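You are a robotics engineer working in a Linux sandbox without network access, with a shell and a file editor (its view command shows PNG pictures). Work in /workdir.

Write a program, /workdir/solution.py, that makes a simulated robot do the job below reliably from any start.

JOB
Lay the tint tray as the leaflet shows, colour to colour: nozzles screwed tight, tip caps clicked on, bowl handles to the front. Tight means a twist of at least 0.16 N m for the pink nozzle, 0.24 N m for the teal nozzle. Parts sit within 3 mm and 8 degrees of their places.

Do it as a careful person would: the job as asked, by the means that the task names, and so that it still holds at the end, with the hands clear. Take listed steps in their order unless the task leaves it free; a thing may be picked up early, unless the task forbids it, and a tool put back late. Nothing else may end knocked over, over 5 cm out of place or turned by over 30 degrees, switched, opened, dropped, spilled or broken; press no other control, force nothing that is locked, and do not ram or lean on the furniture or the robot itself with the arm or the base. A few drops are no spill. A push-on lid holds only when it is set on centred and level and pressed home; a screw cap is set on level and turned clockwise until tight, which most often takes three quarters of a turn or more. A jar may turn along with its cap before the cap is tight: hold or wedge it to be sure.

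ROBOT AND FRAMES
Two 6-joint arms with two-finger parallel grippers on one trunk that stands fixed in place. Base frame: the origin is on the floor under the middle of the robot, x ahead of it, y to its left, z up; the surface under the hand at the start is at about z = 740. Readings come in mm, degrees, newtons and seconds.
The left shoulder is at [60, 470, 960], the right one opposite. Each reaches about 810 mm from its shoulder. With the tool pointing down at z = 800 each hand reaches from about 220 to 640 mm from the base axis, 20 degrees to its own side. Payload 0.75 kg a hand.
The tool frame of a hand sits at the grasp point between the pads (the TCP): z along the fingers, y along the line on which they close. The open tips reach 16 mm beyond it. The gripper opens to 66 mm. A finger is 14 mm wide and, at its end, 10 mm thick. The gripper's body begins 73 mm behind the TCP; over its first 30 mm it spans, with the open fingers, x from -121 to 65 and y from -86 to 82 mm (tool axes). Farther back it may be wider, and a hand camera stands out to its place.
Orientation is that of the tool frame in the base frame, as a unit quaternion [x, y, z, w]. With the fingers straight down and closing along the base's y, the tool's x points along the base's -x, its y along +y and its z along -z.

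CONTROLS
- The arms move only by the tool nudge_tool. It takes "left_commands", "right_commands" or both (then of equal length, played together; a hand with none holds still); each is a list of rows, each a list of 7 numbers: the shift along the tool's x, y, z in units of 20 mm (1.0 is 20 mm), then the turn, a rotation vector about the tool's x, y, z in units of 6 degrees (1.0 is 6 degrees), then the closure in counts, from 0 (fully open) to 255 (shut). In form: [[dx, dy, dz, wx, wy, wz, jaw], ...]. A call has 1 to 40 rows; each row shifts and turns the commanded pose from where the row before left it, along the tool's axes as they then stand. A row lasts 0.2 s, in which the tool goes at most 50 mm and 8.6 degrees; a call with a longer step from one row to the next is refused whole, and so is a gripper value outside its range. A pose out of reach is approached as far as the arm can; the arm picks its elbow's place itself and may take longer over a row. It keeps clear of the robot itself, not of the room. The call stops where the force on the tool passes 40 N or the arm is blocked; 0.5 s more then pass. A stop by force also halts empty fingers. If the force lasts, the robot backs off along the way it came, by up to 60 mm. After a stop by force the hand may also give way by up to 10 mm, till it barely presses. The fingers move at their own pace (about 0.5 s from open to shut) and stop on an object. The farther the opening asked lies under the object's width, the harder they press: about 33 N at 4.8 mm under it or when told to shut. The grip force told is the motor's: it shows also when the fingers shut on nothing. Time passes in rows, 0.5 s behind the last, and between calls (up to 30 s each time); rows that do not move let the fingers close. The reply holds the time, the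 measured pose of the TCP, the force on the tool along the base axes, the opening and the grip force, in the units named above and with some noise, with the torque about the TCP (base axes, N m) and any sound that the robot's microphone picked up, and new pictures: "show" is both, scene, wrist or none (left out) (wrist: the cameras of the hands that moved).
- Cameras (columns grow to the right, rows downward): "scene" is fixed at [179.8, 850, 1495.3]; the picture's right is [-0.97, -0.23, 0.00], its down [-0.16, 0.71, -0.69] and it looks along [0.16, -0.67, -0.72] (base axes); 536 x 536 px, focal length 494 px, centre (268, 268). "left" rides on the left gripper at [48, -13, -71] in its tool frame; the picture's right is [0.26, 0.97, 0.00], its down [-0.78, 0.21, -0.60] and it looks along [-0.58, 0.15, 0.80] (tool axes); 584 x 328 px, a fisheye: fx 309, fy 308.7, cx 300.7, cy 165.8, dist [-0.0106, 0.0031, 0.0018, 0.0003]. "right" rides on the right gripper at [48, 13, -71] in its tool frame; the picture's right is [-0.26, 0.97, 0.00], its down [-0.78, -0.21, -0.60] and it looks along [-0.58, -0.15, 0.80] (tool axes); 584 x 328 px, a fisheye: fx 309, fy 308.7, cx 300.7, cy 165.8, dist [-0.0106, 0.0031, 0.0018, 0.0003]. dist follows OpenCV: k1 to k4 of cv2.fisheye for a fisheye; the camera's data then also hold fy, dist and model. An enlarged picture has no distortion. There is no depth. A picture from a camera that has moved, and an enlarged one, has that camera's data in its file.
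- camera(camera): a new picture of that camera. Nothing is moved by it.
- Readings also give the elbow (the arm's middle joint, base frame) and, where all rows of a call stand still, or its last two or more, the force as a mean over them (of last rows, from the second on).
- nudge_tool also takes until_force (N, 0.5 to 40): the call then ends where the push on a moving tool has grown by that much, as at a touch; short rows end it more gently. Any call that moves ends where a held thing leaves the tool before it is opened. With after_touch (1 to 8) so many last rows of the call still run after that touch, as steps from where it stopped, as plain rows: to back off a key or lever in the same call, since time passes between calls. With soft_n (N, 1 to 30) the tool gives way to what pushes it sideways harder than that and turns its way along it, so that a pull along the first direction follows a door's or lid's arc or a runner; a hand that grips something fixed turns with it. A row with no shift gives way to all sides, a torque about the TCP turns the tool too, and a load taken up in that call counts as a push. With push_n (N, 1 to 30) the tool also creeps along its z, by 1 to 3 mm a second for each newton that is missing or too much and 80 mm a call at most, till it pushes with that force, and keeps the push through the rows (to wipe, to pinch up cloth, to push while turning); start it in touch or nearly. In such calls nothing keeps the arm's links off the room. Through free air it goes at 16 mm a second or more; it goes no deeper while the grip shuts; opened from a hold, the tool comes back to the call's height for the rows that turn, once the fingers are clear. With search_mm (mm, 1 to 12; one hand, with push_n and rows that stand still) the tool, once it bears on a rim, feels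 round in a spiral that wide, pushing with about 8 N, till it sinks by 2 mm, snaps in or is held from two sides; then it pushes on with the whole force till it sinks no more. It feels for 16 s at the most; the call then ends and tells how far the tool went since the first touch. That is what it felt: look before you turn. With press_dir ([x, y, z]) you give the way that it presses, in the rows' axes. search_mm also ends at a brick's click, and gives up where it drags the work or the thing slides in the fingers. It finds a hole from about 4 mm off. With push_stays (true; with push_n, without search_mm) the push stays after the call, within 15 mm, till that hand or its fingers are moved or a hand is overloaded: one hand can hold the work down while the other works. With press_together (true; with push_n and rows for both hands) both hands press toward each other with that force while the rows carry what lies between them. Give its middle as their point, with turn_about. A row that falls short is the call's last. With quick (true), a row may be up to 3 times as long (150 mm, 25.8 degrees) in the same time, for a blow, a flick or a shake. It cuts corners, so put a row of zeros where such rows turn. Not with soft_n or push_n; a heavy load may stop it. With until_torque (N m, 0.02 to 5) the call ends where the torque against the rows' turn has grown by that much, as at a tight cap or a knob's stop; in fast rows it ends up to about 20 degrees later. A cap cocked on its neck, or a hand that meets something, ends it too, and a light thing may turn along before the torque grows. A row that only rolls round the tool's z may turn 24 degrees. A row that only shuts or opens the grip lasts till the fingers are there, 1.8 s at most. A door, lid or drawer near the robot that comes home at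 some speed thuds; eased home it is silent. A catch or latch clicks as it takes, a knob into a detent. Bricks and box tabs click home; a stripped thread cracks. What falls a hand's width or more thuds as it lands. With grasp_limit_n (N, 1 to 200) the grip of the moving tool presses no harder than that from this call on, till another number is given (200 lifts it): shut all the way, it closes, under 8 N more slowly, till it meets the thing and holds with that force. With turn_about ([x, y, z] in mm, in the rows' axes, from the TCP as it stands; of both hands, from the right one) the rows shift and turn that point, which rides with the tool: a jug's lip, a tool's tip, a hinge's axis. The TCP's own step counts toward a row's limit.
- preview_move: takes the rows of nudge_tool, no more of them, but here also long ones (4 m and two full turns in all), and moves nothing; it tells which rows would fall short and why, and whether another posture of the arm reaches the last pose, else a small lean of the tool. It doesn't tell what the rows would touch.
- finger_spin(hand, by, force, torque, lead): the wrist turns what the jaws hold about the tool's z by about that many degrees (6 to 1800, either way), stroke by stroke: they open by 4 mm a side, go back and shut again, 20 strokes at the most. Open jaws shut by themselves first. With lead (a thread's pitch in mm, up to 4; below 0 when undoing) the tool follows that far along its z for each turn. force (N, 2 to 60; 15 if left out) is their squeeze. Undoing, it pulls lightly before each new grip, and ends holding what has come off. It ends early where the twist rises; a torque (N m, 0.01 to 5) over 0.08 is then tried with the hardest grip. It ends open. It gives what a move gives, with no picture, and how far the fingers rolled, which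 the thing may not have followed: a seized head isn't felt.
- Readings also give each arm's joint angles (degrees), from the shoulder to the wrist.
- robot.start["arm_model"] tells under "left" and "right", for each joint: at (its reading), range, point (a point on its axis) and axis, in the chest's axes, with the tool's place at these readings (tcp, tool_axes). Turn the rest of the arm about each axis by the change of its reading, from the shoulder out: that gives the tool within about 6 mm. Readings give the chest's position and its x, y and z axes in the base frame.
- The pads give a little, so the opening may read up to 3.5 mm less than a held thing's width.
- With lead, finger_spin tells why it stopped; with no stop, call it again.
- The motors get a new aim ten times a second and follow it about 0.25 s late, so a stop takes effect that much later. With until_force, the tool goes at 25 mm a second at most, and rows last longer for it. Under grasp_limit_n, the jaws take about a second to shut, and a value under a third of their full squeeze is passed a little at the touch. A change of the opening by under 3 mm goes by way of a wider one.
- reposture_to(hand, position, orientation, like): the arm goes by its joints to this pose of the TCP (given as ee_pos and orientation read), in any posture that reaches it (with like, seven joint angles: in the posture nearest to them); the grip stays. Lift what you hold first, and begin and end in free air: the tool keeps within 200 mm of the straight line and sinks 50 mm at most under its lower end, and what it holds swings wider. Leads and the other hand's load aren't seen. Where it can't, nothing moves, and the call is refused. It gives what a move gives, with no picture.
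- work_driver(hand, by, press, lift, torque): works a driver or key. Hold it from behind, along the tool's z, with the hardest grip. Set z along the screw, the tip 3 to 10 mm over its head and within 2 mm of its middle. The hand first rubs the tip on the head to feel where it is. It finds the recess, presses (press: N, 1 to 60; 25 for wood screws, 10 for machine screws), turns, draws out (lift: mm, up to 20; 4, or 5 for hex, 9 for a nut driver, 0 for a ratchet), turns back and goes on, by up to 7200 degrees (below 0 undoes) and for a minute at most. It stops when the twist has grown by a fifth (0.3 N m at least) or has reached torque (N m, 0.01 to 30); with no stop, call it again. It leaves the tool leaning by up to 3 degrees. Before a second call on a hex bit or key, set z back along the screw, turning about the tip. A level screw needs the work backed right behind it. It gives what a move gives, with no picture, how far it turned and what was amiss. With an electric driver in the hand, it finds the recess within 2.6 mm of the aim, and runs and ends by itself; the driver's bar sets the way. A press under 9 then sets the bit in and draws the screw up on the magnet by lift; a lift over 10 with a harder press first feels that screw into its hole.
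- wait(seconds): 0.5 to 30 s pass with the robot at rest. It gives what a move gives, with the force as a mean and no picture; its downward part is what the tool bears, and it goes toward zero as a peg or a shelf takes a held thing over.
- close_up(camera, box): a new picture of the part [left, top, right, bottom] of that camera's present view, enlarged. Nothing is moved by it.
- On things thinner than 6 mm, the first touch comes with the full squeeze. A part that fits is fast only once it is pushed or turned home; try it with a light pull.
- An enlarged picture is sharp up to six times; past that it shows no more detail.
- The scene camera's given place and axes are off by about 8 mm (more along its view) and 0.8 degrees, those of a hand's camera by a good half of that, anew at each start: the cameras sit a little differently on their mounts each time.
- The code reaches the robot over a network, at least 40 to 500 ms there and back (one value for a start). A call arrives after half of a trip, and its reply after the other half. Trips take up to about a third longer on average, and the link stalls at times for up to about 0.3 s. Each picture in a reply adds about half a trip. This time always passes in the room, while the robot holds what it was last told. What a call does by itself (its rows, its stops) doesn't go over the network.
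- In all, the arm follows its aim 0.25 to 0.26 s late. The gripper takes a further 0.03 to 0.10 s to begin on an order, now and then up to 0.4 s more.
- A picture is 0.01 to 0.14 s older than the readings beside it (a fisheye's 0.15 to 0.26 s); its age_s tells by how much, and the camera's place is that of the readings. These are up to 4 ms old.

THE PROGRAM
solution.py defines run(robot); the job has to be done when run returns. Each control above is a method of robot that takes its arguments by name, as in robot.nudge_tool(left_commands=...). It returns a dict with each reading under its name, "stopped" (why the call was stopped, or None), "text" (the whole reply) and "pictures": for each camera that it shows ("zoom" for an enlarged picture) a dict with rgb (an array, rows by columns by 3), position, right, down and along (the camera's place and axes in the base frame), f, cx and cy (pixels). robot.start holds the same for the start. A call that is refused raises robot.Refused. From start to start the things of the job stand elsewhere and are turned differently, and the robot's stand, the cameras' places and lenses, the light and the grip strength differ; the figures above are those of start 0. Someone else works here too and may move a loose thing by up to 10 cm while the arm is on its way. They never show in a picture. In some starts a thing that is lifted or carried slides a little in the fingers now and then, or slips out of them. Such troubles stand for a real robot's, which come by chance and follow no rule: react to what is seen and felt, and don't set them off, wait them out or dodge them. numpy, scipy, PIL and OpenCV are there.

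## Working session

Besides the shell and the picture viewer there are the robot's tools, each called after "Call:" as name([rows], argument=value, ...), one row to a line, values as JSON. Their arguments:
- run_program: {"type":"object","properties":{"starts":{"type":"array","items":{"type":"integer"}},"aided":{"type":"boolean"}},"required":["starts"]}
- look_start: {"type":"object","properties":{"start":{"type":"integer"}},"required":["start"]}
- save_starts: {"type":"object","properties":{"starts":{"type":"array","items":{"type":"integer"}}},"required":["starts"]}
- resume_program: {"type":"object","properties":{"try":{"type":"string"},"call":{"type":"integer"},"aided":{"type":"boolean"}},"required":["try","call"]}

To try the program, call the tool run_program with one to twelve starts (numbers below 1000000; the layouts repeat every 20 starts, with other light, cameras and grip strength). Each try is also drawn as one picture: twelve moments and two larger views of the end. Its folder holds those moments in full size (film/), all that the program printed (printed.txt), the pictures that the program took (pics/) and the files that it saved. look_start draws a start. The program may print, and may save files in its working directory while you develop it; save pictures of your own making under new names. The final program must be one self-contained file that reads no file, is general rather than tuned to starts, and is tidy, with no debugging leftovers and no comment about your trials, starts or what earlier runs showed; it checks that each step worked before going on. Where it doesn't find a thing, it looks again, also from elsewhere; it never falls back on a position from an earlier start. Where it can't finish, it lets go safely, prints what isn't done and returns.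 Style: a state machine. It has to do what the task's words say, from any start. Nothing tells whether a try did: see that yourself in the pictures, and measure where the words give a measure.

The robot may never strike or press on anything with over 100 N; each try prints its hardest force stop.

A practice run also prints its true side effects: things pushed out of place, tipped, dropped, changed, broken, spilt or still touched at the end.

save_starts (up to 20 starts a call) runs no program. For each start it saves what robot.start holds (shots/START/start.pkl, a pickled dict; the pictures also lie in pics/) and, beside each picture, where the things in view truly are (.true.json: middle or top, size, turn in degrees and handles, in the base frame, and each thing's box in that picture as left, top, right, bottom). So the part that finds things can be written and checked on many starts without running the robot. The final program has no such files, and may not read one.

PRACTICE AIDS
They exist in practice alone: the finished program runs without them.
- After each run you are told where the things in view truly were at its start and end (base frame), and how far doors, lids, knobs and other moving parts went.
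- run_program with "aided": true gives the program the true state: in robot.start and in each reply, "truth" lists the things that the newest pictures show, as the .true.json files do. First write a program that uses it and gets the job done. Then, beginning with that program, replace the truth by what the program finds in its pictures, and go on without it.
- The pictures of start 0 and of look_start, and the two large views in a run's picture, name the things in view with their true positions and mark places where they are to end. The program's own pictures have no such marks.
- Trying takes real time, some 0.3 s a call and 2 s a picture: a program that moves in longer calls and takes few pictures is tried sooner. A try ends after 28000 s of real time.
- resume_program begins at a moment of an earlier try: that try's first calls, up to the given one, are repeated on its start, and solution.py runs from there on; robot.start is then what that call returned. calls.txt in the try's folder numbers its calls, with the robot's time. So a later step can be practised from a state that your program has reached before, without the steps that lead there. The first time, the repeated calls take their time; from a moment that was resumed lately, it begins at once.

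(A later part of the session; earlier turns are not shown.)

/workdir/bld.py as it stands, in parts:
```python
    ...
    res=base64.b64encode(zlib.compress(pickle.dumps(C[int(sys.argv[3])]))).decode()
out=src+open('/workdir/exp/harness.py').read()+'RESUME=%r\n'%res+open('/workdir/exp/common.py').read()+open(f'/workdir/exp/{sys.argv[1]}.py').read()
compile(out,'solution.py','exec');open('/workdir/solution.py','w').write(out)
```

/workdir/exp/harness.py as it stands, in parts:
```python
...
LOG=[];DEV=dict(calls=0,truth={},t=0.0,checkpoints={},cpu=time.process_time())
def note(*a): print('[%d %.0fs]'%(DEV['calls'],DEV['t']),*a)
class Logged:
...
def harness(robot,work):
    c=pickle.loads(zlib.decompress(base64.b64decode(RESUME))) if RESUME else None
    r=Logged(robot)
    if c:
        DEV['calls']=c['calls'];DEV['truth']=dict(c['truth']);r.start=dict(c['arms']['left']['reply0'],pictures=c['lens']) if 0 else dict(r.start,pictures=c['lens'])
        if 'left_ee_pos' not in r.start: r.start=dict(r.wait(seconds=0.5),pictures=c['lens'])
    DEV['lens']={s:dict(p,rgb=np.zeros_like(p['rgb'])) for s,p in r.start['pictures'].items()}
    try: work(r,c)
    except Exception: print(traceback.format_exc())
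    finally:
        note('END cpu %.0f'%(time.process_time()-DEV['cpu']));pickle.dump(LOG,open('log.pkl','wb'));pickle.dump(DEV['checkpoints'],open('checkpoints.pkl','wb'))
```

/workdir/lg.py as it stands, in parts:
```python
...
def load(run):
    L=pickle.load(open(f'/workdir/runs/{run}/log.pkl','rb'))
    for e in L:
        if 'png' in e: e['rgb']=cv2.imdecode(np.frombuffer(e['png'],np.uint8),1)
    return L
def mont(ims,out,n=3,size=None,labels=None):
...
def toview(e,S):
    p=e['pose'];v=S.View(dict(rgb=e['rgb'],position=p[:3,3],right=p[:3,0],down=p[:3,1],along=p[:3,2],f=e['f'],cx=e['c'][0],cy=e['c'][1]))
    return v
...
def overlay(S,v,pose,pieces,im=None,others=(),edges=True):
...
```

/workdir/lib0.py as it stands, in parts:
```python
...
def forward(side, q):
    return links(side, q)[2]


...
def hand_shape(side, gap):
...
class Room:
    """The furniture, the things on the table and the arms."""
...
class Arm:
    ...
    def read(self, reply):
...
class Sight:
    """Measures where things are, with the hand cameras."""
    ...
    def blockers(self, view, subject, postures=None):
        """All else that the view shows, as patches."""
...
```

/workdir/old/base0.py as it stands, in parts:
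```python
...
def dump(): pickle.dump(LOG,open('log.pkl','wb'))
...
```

Call:
run_program(starts=[2,3,0], aided=true)

```text
start 2: the program ran to its end; ended at 292 s after 180 calls; force stops 0; side effects: lay nozzle pink is still touched; picture: runs/014_start2/film.png
truly, at the start (base frame, mm): tint tray middle [353.0, 56.0, 766.0], turned -88.0 degrees; pink colour bowl middle [538.0, 395.0, 766.0], turned -15.0 degrees; pink banded bottle middle [594.0, -240.0, 797.0], turned 135.0 degrees; pink tint tube middle [287.0, -200.0, 750.0], turned 15.0 degrees; pink colour brush middle [543.0, 132.0, 753.0], turned 170.0 degrees; teal colour bowl middle [350.0, 356.0, 766.0], turned 30.0 degrees; teal banded bottle middle [543.0, -64.0, 797.0], turned 90.0 degrees; teal tint tube middle [373.0, -198.0, 750.0], turned 3.0 degrees; teal colour brush middle [590.0, 93.0, 753.0], turned 170.0 degrees; pink nozzle middle [569.0, -128.0, 765.0], turned -122.0 degrees; pink tip cap middle [464.0, -188.0, 749.0], turned 100.0 degrees; teal nozzle middle [503.0, -142.0, 765.0], turned 171.0 degrees; teal tip cap middle [528.0, -192.0, 749.0], turned -59.0 degrees; brush rest middle [567.0, 112.0, 745.0], turned -100.0 degrees
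truly, at the end (base frame, mm): tint tray middle [353.0, 56.0, 766.0], turned -88.0 degrees; pink colour bowl middle [538.0, 395.0, 766.0], turned -15.0 degrees; pink banded bottle middle [414.0, 95.0, 804.0], turned -102.0 degrees; pink tint tube middle [287.0, -200.0, 750.0], turned 15.0 degrees; pink colour brush middle [543.0, 132.0, 753.0], turned 170.0 degrees; teal colour bowl middle [350.0, 356.0, 766.0], turned 30.0 degrees; teal banded bottle middle [416.0, 22.0, 804.0], turned 104.0 degrees; teal tint tube middle [373.0, -198.0, 750.0], turned 3.0 degrees; teal colour brush middle [590.0, 93.0, 753.0], turned 170.0 degrees; pink nozzle middle [415.0, 95.0, 887.0], turned -45.0 degrees; pink tip cap middle [464.0, -188.0, 749.0], turned 100.0 degrees; brush rest middle [567.0, 112.0, 745.0], turned -100.0 degrees; pink mailer right front ear middle [305.0, 712.0, 741.0], turned to -0.0 degrees (shut 90.0, open 0.0); tint tray leaflet middle [778.0, 179.0, 873.0], turned -96.0 degrees; pink mailer right inner wall middle [385.0, 634.0, 741.0], turned to -0.0 degrees (shut 90.0, open 0.0); pink mailer right wall top middle [385.0, 667.0, 741.0], turned to -0.0 degrees (shut 90.0, open 0.0)
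truly, parts that move: pink mailer right inner wall turns from 90 (shut) to 0 (open) degrees: -0 at the start, -0 to -0 on the way, -0 at the end; pink mailer right front ear turns from 90 (shut) to 0 (open) degrees: -0 at the start, -0 to -0 on the way, -0 at the end; pink mailer right wall top turns from 90 (shut) to 0 (open) degrees: -0 at the start, -0 to -0 on the way, -0 at the end
1] [4.4, 6.9, 10.3]
[129 220s]    bear 1.0 [412.57  21.35 823.  ] [7.8, 12.4, 13.1]
[129 220s] height -0.43584993379045045
[130 221s] relaxed [-0.09  0.09  0.11]
[131 223s] opened [0.21 0.39 0.1 ]
[137 228s]   fit tray OK n [148] sup 0.83 moved [-1.09 -0.8  -0.08] 0.2deg doubt 0.5 err [-0.76  0.45 -0.2 ] tilt true 0 mine 0.3
[137 228s]   fit teal bottle OK n [26] sup 1.00 moved [ 0.51  0.23 -0.15] 0.2deg doubt 1.1 err [ 0.34  1.32 -0.38] tilt true 0 mine 0.5
[137 228s] CHECKPOINT teal bottle placed
[137 228s] pink nozzle [('right', 3, 345, 3.0)]
[140 246s]   fit pink nozzle OK n [83] sup 0.95 moved [-0.53 -0.03 -0.91] 0.2deg doubt 0.4 err [ 1.04  2.22 -0.91] tilt true 0 mine 0.2
[147 253s]   fit pink nozzle OK n [73] sup 0.95 moved [ 0.23 -0.03 -0.2 ] 0.1deg doubt 0.4 err [ 1.27  2.19 -1.11] tilt true 0 mine 0.3
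[150 256s] miss [-0.2   0.1   0.81] 14
[151 258s] gap 30.0 22.9 part in tool [-0.5  -0.38 -0.65  0.37  0.21  0.04]
[155 261s]   fit pink nozzle OK n [51] sup 0.69 moved [ 1.13 -0.7  -0.64] 3.0deg doubt 0.6 err [ 2.93  2.07 -2.24] tilt true 1 mine 3.3
[155 261s] CHECKPOINT nozzle picked
[157 267s]   fit pink nozzle OK n [33] sup 0.92 moved [-0.17 -0.13  0.75] 1.0deg doubt 1.2 err [ 1.12  3.48 -1.19] tilt true 1 mine 3.0
[157 267s]   fit tray OK n [167] sup 0.87 moved [ 0.61  1.61 -0.13] 0.6deg doubt 0.6 err [-0.15  2.05 -0.34] tilt true 0 mine 0.2
[157 267s]   fit pink bottle OK n [21] sup 1.00 moved [ 0.01 -0.46 -0.05] 0.1deg doubt 0.6 err [-0.29  1.63 -0.23] tilt true 0 mine 0.3
[159 270s] miss [-0.9   0.49 -0.5 ] 5
[160 270s]   fit pink nozzle OK n [38] sup 0.90 moved [-0.27 -0.49 -0.1 ] 1.0deg doubt 0.9 err [ 1.18  3.45 -0.91] tilt true 3 mine 0.4
[160 270s]   fit tray OK n [167] sup 0.91 moved [ 0.08 -0.09 -0.1 ] 0.2deg doubt 0.6 err [-0.07  1.97 -0.43] tilt true 0 mine 0.4
[160 270s]   fit pink bottle OK n [31] sup 1.00 moved [0.24 0.09 0.07] 0.1deg doubt 0.5 err [-0.02  1.54 -0.08] tilt true 0 mine 0.4
[169 280s] miss [ 0.31 -0.35 -0.3 ] 9
[169 280s] CHECKPOINT nozzle over
[175 286s] short 2.916257747310139 6
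[177 289s]    bear 0.4 [416.07  97.82 879.52] [5.2, 7.5, 10.0]
[178 290s]    bear 0.7 [415.99  97.81 879.33] [7.5, 13.0, 13.5]
[179 292s]    bear 1.0 [415.38  96.81 879.12] [7.9, 12.9, 14.8]
[179 292s] height 14.208884628371266
[180 292s] pink nozzle [415.0, 95.0, 887.0] yaw -45.0 tilt 5 | pink banded bottle [414.0, 95.0, 804.0] yaw -102.0 tilt 0 [56.95 47.7  57.23 -4.95 39.34  7.89]
[180 292s] CHECKPOINT nozzle on
[180 292s] END cpu 22

start 3: the program ran to its end; ended at 296 s after 196 calls; force stops 0; side effects: lay nozzle pink is still touched; picture: runs/014_start3/film.png
truly, at the start (base frame, mm): tint tray middle [378.0, 47.0, 766.0], turned -88.0 degrees; pink colour bowl middle [576.0, 238.0, 766.0], turned 3.0 degrees; pink banded bottle middle [581.0, -242.0, 797.0], turned -70.0 degrees; pink tint tube middle [283.0, -224.0, 750.0], turned -10.0 degrees; pink colour brush middle [546.0, 63.0, 753.0], turned -177.0 degrees; teal colour bowl middle [383.0, 354.0, 766.0], turned -99.0 degrees; teal banded bottle middle [582.0, -103.0, 797.0], turned -85.0 degrees; teal tint tube middle [363.0, -214.0, 750.0], turned -4.0 degrees; teal colour brush middle [601.0, 35.0, 753.0], turned -177.0 degrees; pink nozzle middle [553.0, -168.0, 765.0], turned -67.0 degrees; pink tip cap middle [433.0, -150.0, 749.0], turned 141.0 degrees; teal nozzle middle [487.0, -195.0, 765.0], turned -63.0 degrees; teal tip cap middle [422.0, -272.0, 749.0], turned -75.0 degrees; brush rest middle [574.0, 49.0, 745.0], turned -88.0 degrees
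truly, at the end (base frame, mm): tint tray middle [378.0, 47.0, 766.0], turned -88.0 degrees; pink colour bowl middle [576.0, 238.0, 766.0], turned 3.0 degrees; pink banded bottle middle [441.0, 87.0, 805.0], turned -23.0 degrees; pink tint tube middle [283.0, -224.0, 750.0], turned -10.0 degrees; pink colour brush middle [546.0, 63.0, 753.0], turned -177.0 degrees; teal colour bowl middle [383.0, 354.0, 766.0], turned -99.0 degrees; teal banded bottle middle [441.0, 12.0, 804.0], turned -24.0 degrees; teal tint tube middle [363.0, -214.0, 750.0], turned -4.0 degrees; teal colour brush middle [601.0, 35.0, 753.0], turned -177.0 degrees; pink nozzle middle [441.0, 86.0, 885.0], turned 39.0 degrees; pink tip cap middle [433.0, -150.0, 749.0], turned 141.0 degrees; teal nozzle middle [487.0, -195.0, 765.0], turned -63.0 degrees; teal tip cap middle [422.0, -272.0, 749.0], turned -75.0 degrees; brush rest middle [574.0, 49.0, 745.0], turned -88.0 degrees; tint tray leaflet middle [786.0, 122.0, 873.0], turned -97.0 degrees; pink mailer right front ear middle [304.0, 713.0, 741.0], turned to -0.0 degrees (shut 90.0, open 0.0)
truly, parts that move: pink mailer right inner wall turns from 90 (shut) to 0 (open) degrees: -0 at the start, -0 to -0 on the way, -0 at the end; pink mailer right front ear turns from 90 (shut) to 0 (open) degrees: -0 at the start, -0 to -0 on the way, -0 at the end; pink mailer right wall top turns from 90 (shut) to 0 (open) degrees: -0 at the start, -0 to -0 on the way, -0 at the end
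 [-3.2, -3.9, 4.9]
[133 219s]    bear 1.0 [442.46  18.39 825.02] [10.3, 13.1, 11.4]
[133 219s] height 0.38694868319635134
[134 220s] relaxed [0.41 0.39 0.01]
[135 222s] opened [0.41 0.39 0.01]
[141 227s]   fit tray OK n [254] sup 0.96 moved [-0.49 -1.31 -0.57] 0.3deg doubt 0.2 err [-0.26  4.24 -1.12] tilt true 0 mine 0.1
[141 227s]   fit teal bottle OK n [44] sup 0.92 moved [-0.27 -0.52 -0.13] 0.2deg doubt 0.9 err [-0.23  5.15 -0.97] tilt true 0 mine 0.1
[141 227s] CHECKPOINT teal bottle placed
[141 227s] pink nozzle [('right', 3, 315, 3.1)]
[143 236s]   fit pink nozzle OK n [79] sup 0.93 moved [ 2.    2.34 -0.53] 0.2deg doubt 0.4 err [ 3.37  6.88 -0.53] tilt true 0 mine 0.2
[151 244s]   fit pink nozzle OK n [65] sup 0.83 moved [ 0.45  0.12 -0.46] 0.2deg doubt 0.4 err [ 3.82  6.99 -0.99] tilt true 0 mine 0.2
[156 249s] miss [ 0.23 -0.04  0.9 ] 17
[157 251s] gap 29.9 22.1 part in tool [-0.51  1.26 -1.13  0.08 -0.01 -0.22]
[164 258s]   fit pink nozzle OK n [45] sup 0.59 moved [ 2.28 -1.07 -0.57] 2.2deg doubt 0.7 err [ 4.95  5.08 -2.19] tilt true 0 mine 2.1
[164 258s] CHECKPOINT nozzle picked
[166 264s]   fit pink nozzle OK n [28] sup 0.88 moved [-0.16 -0.1   0.72] 0.1deg doubt 1.5 err [ 0.46  7.65 -1.04] tilt true 2 mine 0.2
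[166 264s]   fit tray OK n [161] sup 0.88 moved [-0.22  1.44  0.57] 0.5deg doubt 0.7 err [-0.48  5.68 -0.55] tilt true 0 mine 0.4
[166 264s]   fit pink bottle OK n [35] sup 0.97 moved [0.34 0.28 0.06] 0.1deg doubt 0.6 err [-0.37  6.1  -0.05] tilt true 0 mine 0.4
[173 272s] miss [-0.57 -0.12  1.51] 13
[174 272s]   fit pink nozzle OK n [28] sup 0.88 moved [-0.08 -0.07  0.02] 0.1deg doubt 1.0 err [ 0.37  7.69 -0.62] tilt true 2 mine 0.2
[174 272s]   fit tray OK n [164] sup 0.87 moved [-0.29 -0.1  -0.09] 0.1deg doubt 0.6 err [-0.76  5.58 -0.64] tilt true 0 mine 0.5
[174 272s]   fit pink bottle OK n [24] sup 1.00 moved [-0.01  0.14  0.03] 0.0deg doubt 0.6 err [-0.72  6.07  0.05] tilt true 0 mine 0.5
[185 284s] miss [ 1.02  0.32 -0.13] 11
[185 284s] CHECKPOINT nozzle over
[191 290s] short 1.8002028650901944 6
[193 293s]    bear 0.4 [438.78  90.61 877.53] [-0.3, -0.3, 8.9]
[194 294s]    bear 0.7 [439.06  89.93 877.42] [-9.6, -12.9, 7.3]
[195 296s]    bear 1.0 [439.67  89.73 876.92] [-2.6, -3.5, 10.5]
[195 296s] height 12.482173389022364
[196 296s] pink nozzle [441.0, 86.0, 885.0] yaw 39.0 tilt 4 | pink banded bottle [441.0, 87.0, 805.0] yaw -23.0 tilt 3 [54.63 51.16 50.31 -5.5  44.68 10.36]
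[196 296s] CHECKPOINT nozzle on
[196 296s] END cpu 22

start 0: the program ran to its end; ended at 160 s after 90 calls; force stops 1, the hardest at 40 N; side effects: lay bottle teal is still touched; picture: runs/014_start0/film.png
truly, at the start (base frame, mm): tint tray middle [331.0, 198.0, 766.0], turned -86.0 degrees; pink colour bowl middle [473.0, 460.0, 766.0], turned -20.0 degrees; pink banded bottle middle [527.0, -76.0, 797.0], turned 173.0 degrees; pink tint tube middle [223.0, -71.0, 750.0], turned -3.0 degrees; pink colour brush middle [483.0, 210.0, 753.0], turned 180.0 degrees; teal colour bowl middle [285.0, 491.0, 766.0], turned 21.0 degrees; teal banded bottle middle [557.0, 1.0, 797.0], turned 98.0 degrees; teal tint tube middle [313.0, -88.0, 750.0], turned 3.0 degrees; teal colour brush middle [536.0, 179.0, 753.0], turned 180.0 degrees; pink nozzle middle [458.0, -11.0, 765.0], turned -88.0 degrees; pink tip cap middle [405.0, -39.0, 749.0], turned -85.0 degrees; teal nozzle middle [456.0, -110.0, 765.0], turned -66.0 degrees; teal tip cap middle [390.0, -134.0, 749.0], turned -130.0 degrees; brush rest middle [509.0, 194.0, 745.0], turned -91.0 degrees; tint tray leaflet middle [687.0, 320.0, 873.0], turned -89.0 degrees
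truly, at the end (base frame, mm): tint tray middle [331.0, 198.0, 766.0], turned -86.0 degrees; pink colour bowl middle [473.0, 460.0, 766.0], turned -20.0 degrees; pink banded bottle middle [390.0, 237.0, 804.0], turned -77.0 degrees; pink tint tube middle [223.0, -71.0, 750.0], turned -3.0 degrees; pink colour brush middle [483.0, 210.0, 753.0], turned 180.0 degrees; teal colour bowl middle [285.0, 491.0, 766.0], turned 21.0 degrees; teal banded bottle middle [551.0, 4.0, 917.0], turned 101.0 degrees; teal tint tube middle [313.0, -88.0, 750.0], turned 3.0 degrees; teal colour brush middle [536.0, 179.0, 753.0], turned 180.0 degrees; pink nozzle middle [458.0, -11.0, 765.0], turned -88.0 degrees; pink tip cap middle [405.0, -39.0, 749.0], turned -85.0 degrees; teal nozzle middle [456.0, -110.0, 765.0], turned -66.0 degrees; teal tip cap middle [390.0, -134.0, 749.0], turned -130.0 degrees; brush rest middle [509.0, 194.0, 745.0], turned -91.0 degrees; tint tray leaflet middle [687.0, 320.0, 873.0], turned -89.0 degrees; shampoo bottle flip lid middle [400.0, -329.0, 700.0], turned to -0.0 degrees (shut 0.0, open 150.0)
truly, parts that move: pink mailer right inner wall turns from 90 (shut) to 0 (open) degrees: -0 at the start, -0 to -0 on the way, -0 at the end; pink mailer right wall top turns from 90 (shut) to 0 (open) degrees: -0 at the start, -0 to -0 on the way, -0 at the end; shampoo bottle flip lid turns from 0 (shut) to 150 (open) degrees: -0 at the start, -0 to -0 on the way, -0 at the end
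593224238106
[66 126s] relaxed [0.2 0.2 0.4]
[67 127s] opened [0.3 0.3 0.4]
[74 134s]   fit tray OK n [170] sup 0.97 moved [-0.11  0.17  0.48] 0.2deg doubt 0.5 err [-6.71  2.04  0.16] tilt true 0 mine 0.1
[74 134s]   fit pink bottle OK n [38] sup 0.76 moved [ 0.19 -0.97 -0.4 ] 0.4deg doubt 0.9 err [-6.5   2.77 -0.05] tilt true 0 mine 0.3
[74 134s] CHECKPOINT pink bottle placed
[74 134s] teal bottle [('left', 3, 315, 1.9)]
[76 143s]   fit teal bottle OK n [124] sup 0.91 moved [ 0.14 -1.22 -1.4 ] 0.3deg doubt 0.4 err [-6.05  2.86 -1.4 ] tilt true 0 mine 0.3
[82 149s]   fit teal bottle OK n [105] sup 0.85 moved [-0.14 -0.19  0.81] 0.8deg doubt 0.5 err [-6.19  2.66 -0.59] tilt true 0 mine 1.0
[84 151s] miss [-0.32  0.11  0.09] 13
[85 153s] gap 41.7 23.0 part in tool [ 1.3   1.19 -0.7  -0.16  0.5   0.04]
[89 156s]   fit teal bottle OK n [83] sup 0.91 moved [ 0.6  -1.36 -0.03] 0.7deg doubt 0.9 err [-5.43  2.49 -0.39] tilt true 0 mine 0.2
[90 160s]    text: stops so far: 1, the hardest at 40 N | stopped in row 13 (left hand): the force on the tool passed its limit at 40 N (the readings are from after the stop); the commanded pose is now the measured one
Traceback (most recent call last):
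  File "solution.py", line 1513, in harness
    try: work(r,c)
         ~~~~^^^^^
  File "solution.py", line 1558, in work
    hands.place(part,leg);checkpoint(room,part.name+' placed')
    ~~~~~~~~~~~^^^^^^^^^^
  File "solution.py", line 1427, in place
    tool = self.bring(part, leg)
  File "solution.py", line 1400, in bring
    self.go(arm, tool(leg.end.lift))
    ~~~~~~~^^^^^^^^^^^^^^^^^^^^^^^^^
  File "solution.py", line 1358, in go
    arm.travel(q)
    ~~~~~~~~~~^^^
  File "solution.py", line 1149, in travel
    self.follow([q for path in paths for q in paced(self.side, path, 38.0)])
    ~~~~~~~~~~~^^^^^^^^^^^^^^^^^^^^^^^^^^^^^^^^^^^^^^^^^^^^^^^^^^^^^^^^^^^^^
  File "solution.py", line 1140, in follow
    self.drive(aims + [aims[-1]] * 2)
    ~~~~~~~~~~^^^^^^^^^^^^^^^^^^^^^^^
  File "solution.py", line 1116, in drive
    self.send([forward(self.side, aim) for aim in aims])
    ~~~~~~~~~^^^^^^^^^^^^^^^^^^^^^^^^^^^^^^^^^^^^^^^^^^^
  File "solution.py", line 1101, in send
    raise Trouble("the %s arm was stopped: %s" % (self.side, reply["stopped"]))
<run_path>.Trouble: the left arm was stopped: stopped in row 13 (left hand): the force on the tool passed its limit at 40 N (the readings are from after the stop); the commanded pose is now the measured one

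[90 160s] END cpu 16
```

```bash
cd /workdir && export OMP_NUM_THREADS=1 OPENBLAS_NUM_THREADS=1 && python - <<'E'
p='exp/harness.py';s=open(p).read()
s=s.replace("def note(*a): print('[%d %.0fs]'%(DEV['calls'],DEV['t']),*a)","NOTES=[]\ndef note(*a): NOTES.append(' '.join(['[%d %.0fs]'%(DEV['calls'],DEV['t'])]+[('%.2f'%v if isinstance(v,(float,np.floating)) else str(v)) for v in a]))")
s=s.replace("except Exception: print(traceback.format_exc())","except Exception as e: note(traceback.format_exc());print('CRASH',repr(e)[:200])")
s=s.replace("pickle.dump(LOG,","open('notes.txt','w').write('\\n'.join(NOTES)+'\\n');pickle.dump(LOG,")
open(p,'w').write(s)
E
cat > ov.py <<'E'
"""ov.py RUN OUT SIZE COLS calls...: views with the fitted outlines"""
import sys,numpy as np,cv2,lib0 as S
from lg import *
L=load(sys.argv[1]);want=list(map(int,sys.argv[5:]));room=S.Room();by={t.name:t for t in [room.tray,room.rest]+room.parts}
class A: pass
ims=[]
for n in want:
    e=next(e for e in L if e['tag']=='view' and e['n']==abs(n));v=toview(e,S);v.side=e['side'];im=v.rgb.copy()
    room.arms=[]
    for sd,d in e['state']['arms'].items():
        a=A();a.side=sd;a.q=d['angles']+d['offset'];a.gap=d['gap'];room.arms.append(a)
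    for k,d in e['state']['things'].items(): vars(by[k]).update(d)
    if n>0:
        for f in L:
            if f['tag']=='fit' and n in f['views']:
                t=by[f['name']];overlay(S,v,f['pose'],t.pieces,im,S.Sight(room).blockers(v,t))
        a=next(a for a in room.arms if a.side==v.side);overlay(S,v,S.forward(a.side,a.q),S.hand_shape(a.side,a.gap)[:2],im)
    ims.append(im)
mont(ims,sys.argv[2],int(sys.argv[4]),int(sys.argv[3]),want)
E
python ov.py 014_start2 /tmp/a.png 584 2 147 155 160 -180; python - <<'E'
import sys;sys.path.insert(0,'/workdir')
from lg import *
L=load('014_start0');e=L[-1];print({k:v for k,v in e['reply'].items() if k.startswith('left') or 'right_ee' in k})
E
cat /tmp/p1.txt | grep -c START; grep -B0 -E "START|FAIL" /tmp/p1.txt | cut -c1-150
```

```text
{'left_ee_pos': [551.9, -1.1, 945.5], 'left_orientation': [0.349, 0.894, -0.123, 0.251], 'left_contact_force': [-27.7, 24.9, -6.2], 'left_ft_torque': [-0.22, -0.32, 0.02], 'left_finger_gap': 41.7, 'left_finger_force': 23.0, 'left_joint angles': [43.1, 52.8, 0.0, 33.3, 2.7, 61.7, -0.3], 'left_elbow': [262.0, 283.0, 1096.0], 'right_ee_pos': [61.3, -196.1, 1085.4], "left joints allow a turn about the tool's z of": [170.0, -170.0]}
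20
START 0 [331. 198.]
--
  pink tube     None 2s FAIL
--
START 1 [411. 117.]
  pink bottle   None 1s FAIL
--
  pink brush    None 14s FAIL
--
START 2 [353.  56.]
--
  pink tube     r g26 lean  5>  5 c3.3 @-50,-225 6s FAIL
--
START 3 [378.  47.]
--
  pink brush    None 2s FAIL
  teal brush    None 2s FAIL
--
START 4 [325. 210.]
--
START 5 [375.  60.]
--
  pink tube     r g26 lean  5>  5 c3.5 @-65,-225 5s FAIL
--
  pink brush    None 1s FAIL
--
START 6 [364.  52.]
--
  pink tube     r g27 lean 10> 10 c3.3 @-65,-255 5s FAIL
--
  pink brush    None 2s FAIL
--
START 7 [472.  57.]
--
  pink tube     r g26 lean  5>  5 c3.2 @-80,-225 4s FAIL
--
  pink brush    None 1s FAIL
  teal brush    None 1s FAIL
--
START 8 [303. 209.]
--
  pink tube     None 1s FAIL
--
START 9 [334. 194.]
--
  pink tube     None 1s FAIL
--
START 10 [330. 193.]
  pink bottle   None 1s FAIL
--
  pink tube     None 1s FAIL
--
START 11 [377. 160.]
  pink bottle   None 1s FAIL
--
  teal nozzle   None 1s FAIL
--
  teal tube     r g27 lean 10> 10 c3.3 @-65,-255 6s FAIL
--
START 12 [399. 110.]
--
  teal bottle   None 1s FAIL
--
  pink brush    None 1s FAIL
  teal brush    None 1s FAIL
--
START 13 [410.  57.]
--
  pink brush    None 1s FAIL
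  teal brush    None 1s FAIL
--
START 14 [420.  47.]
--
  pink tube     r g21 lean 10> 10 c3.3 @85,-225 5s FAIL
--
  pink brush    None 1s FAIL
  teal brush    None 1s FAIL
--
START 15 [331. 149.]
  pink bottle   None 1s FAIL
--
  teal tube     l g27 lean 10> 10 c3.3 @99,419 7s FAIL
  pink brush    None 10s FAIL
--
START 16 [356.  47.]
--
  pink tube     r g26 lean  5>  5 c3.3 @-35,-225 5s FAIL
--
  pink brush    None 10s FAIL
--
START 17 [374. 156.]
--
  teal nozzle   None 1s FAIL
--
  pink brush    None 11s FAIL
--
START 18 [375. 145.]
  pink bottle   None 1s FAIL
--
  pink nozzle   None 1s FAIL
--
  teal tip cap  None 1s FAIL
--
  teal tube     r g28 lean 25> 25 c3.5 @-79,-270 6s FAIL
  pink brush    None 1s FAIL
--
START 19 [313. 207.]
```

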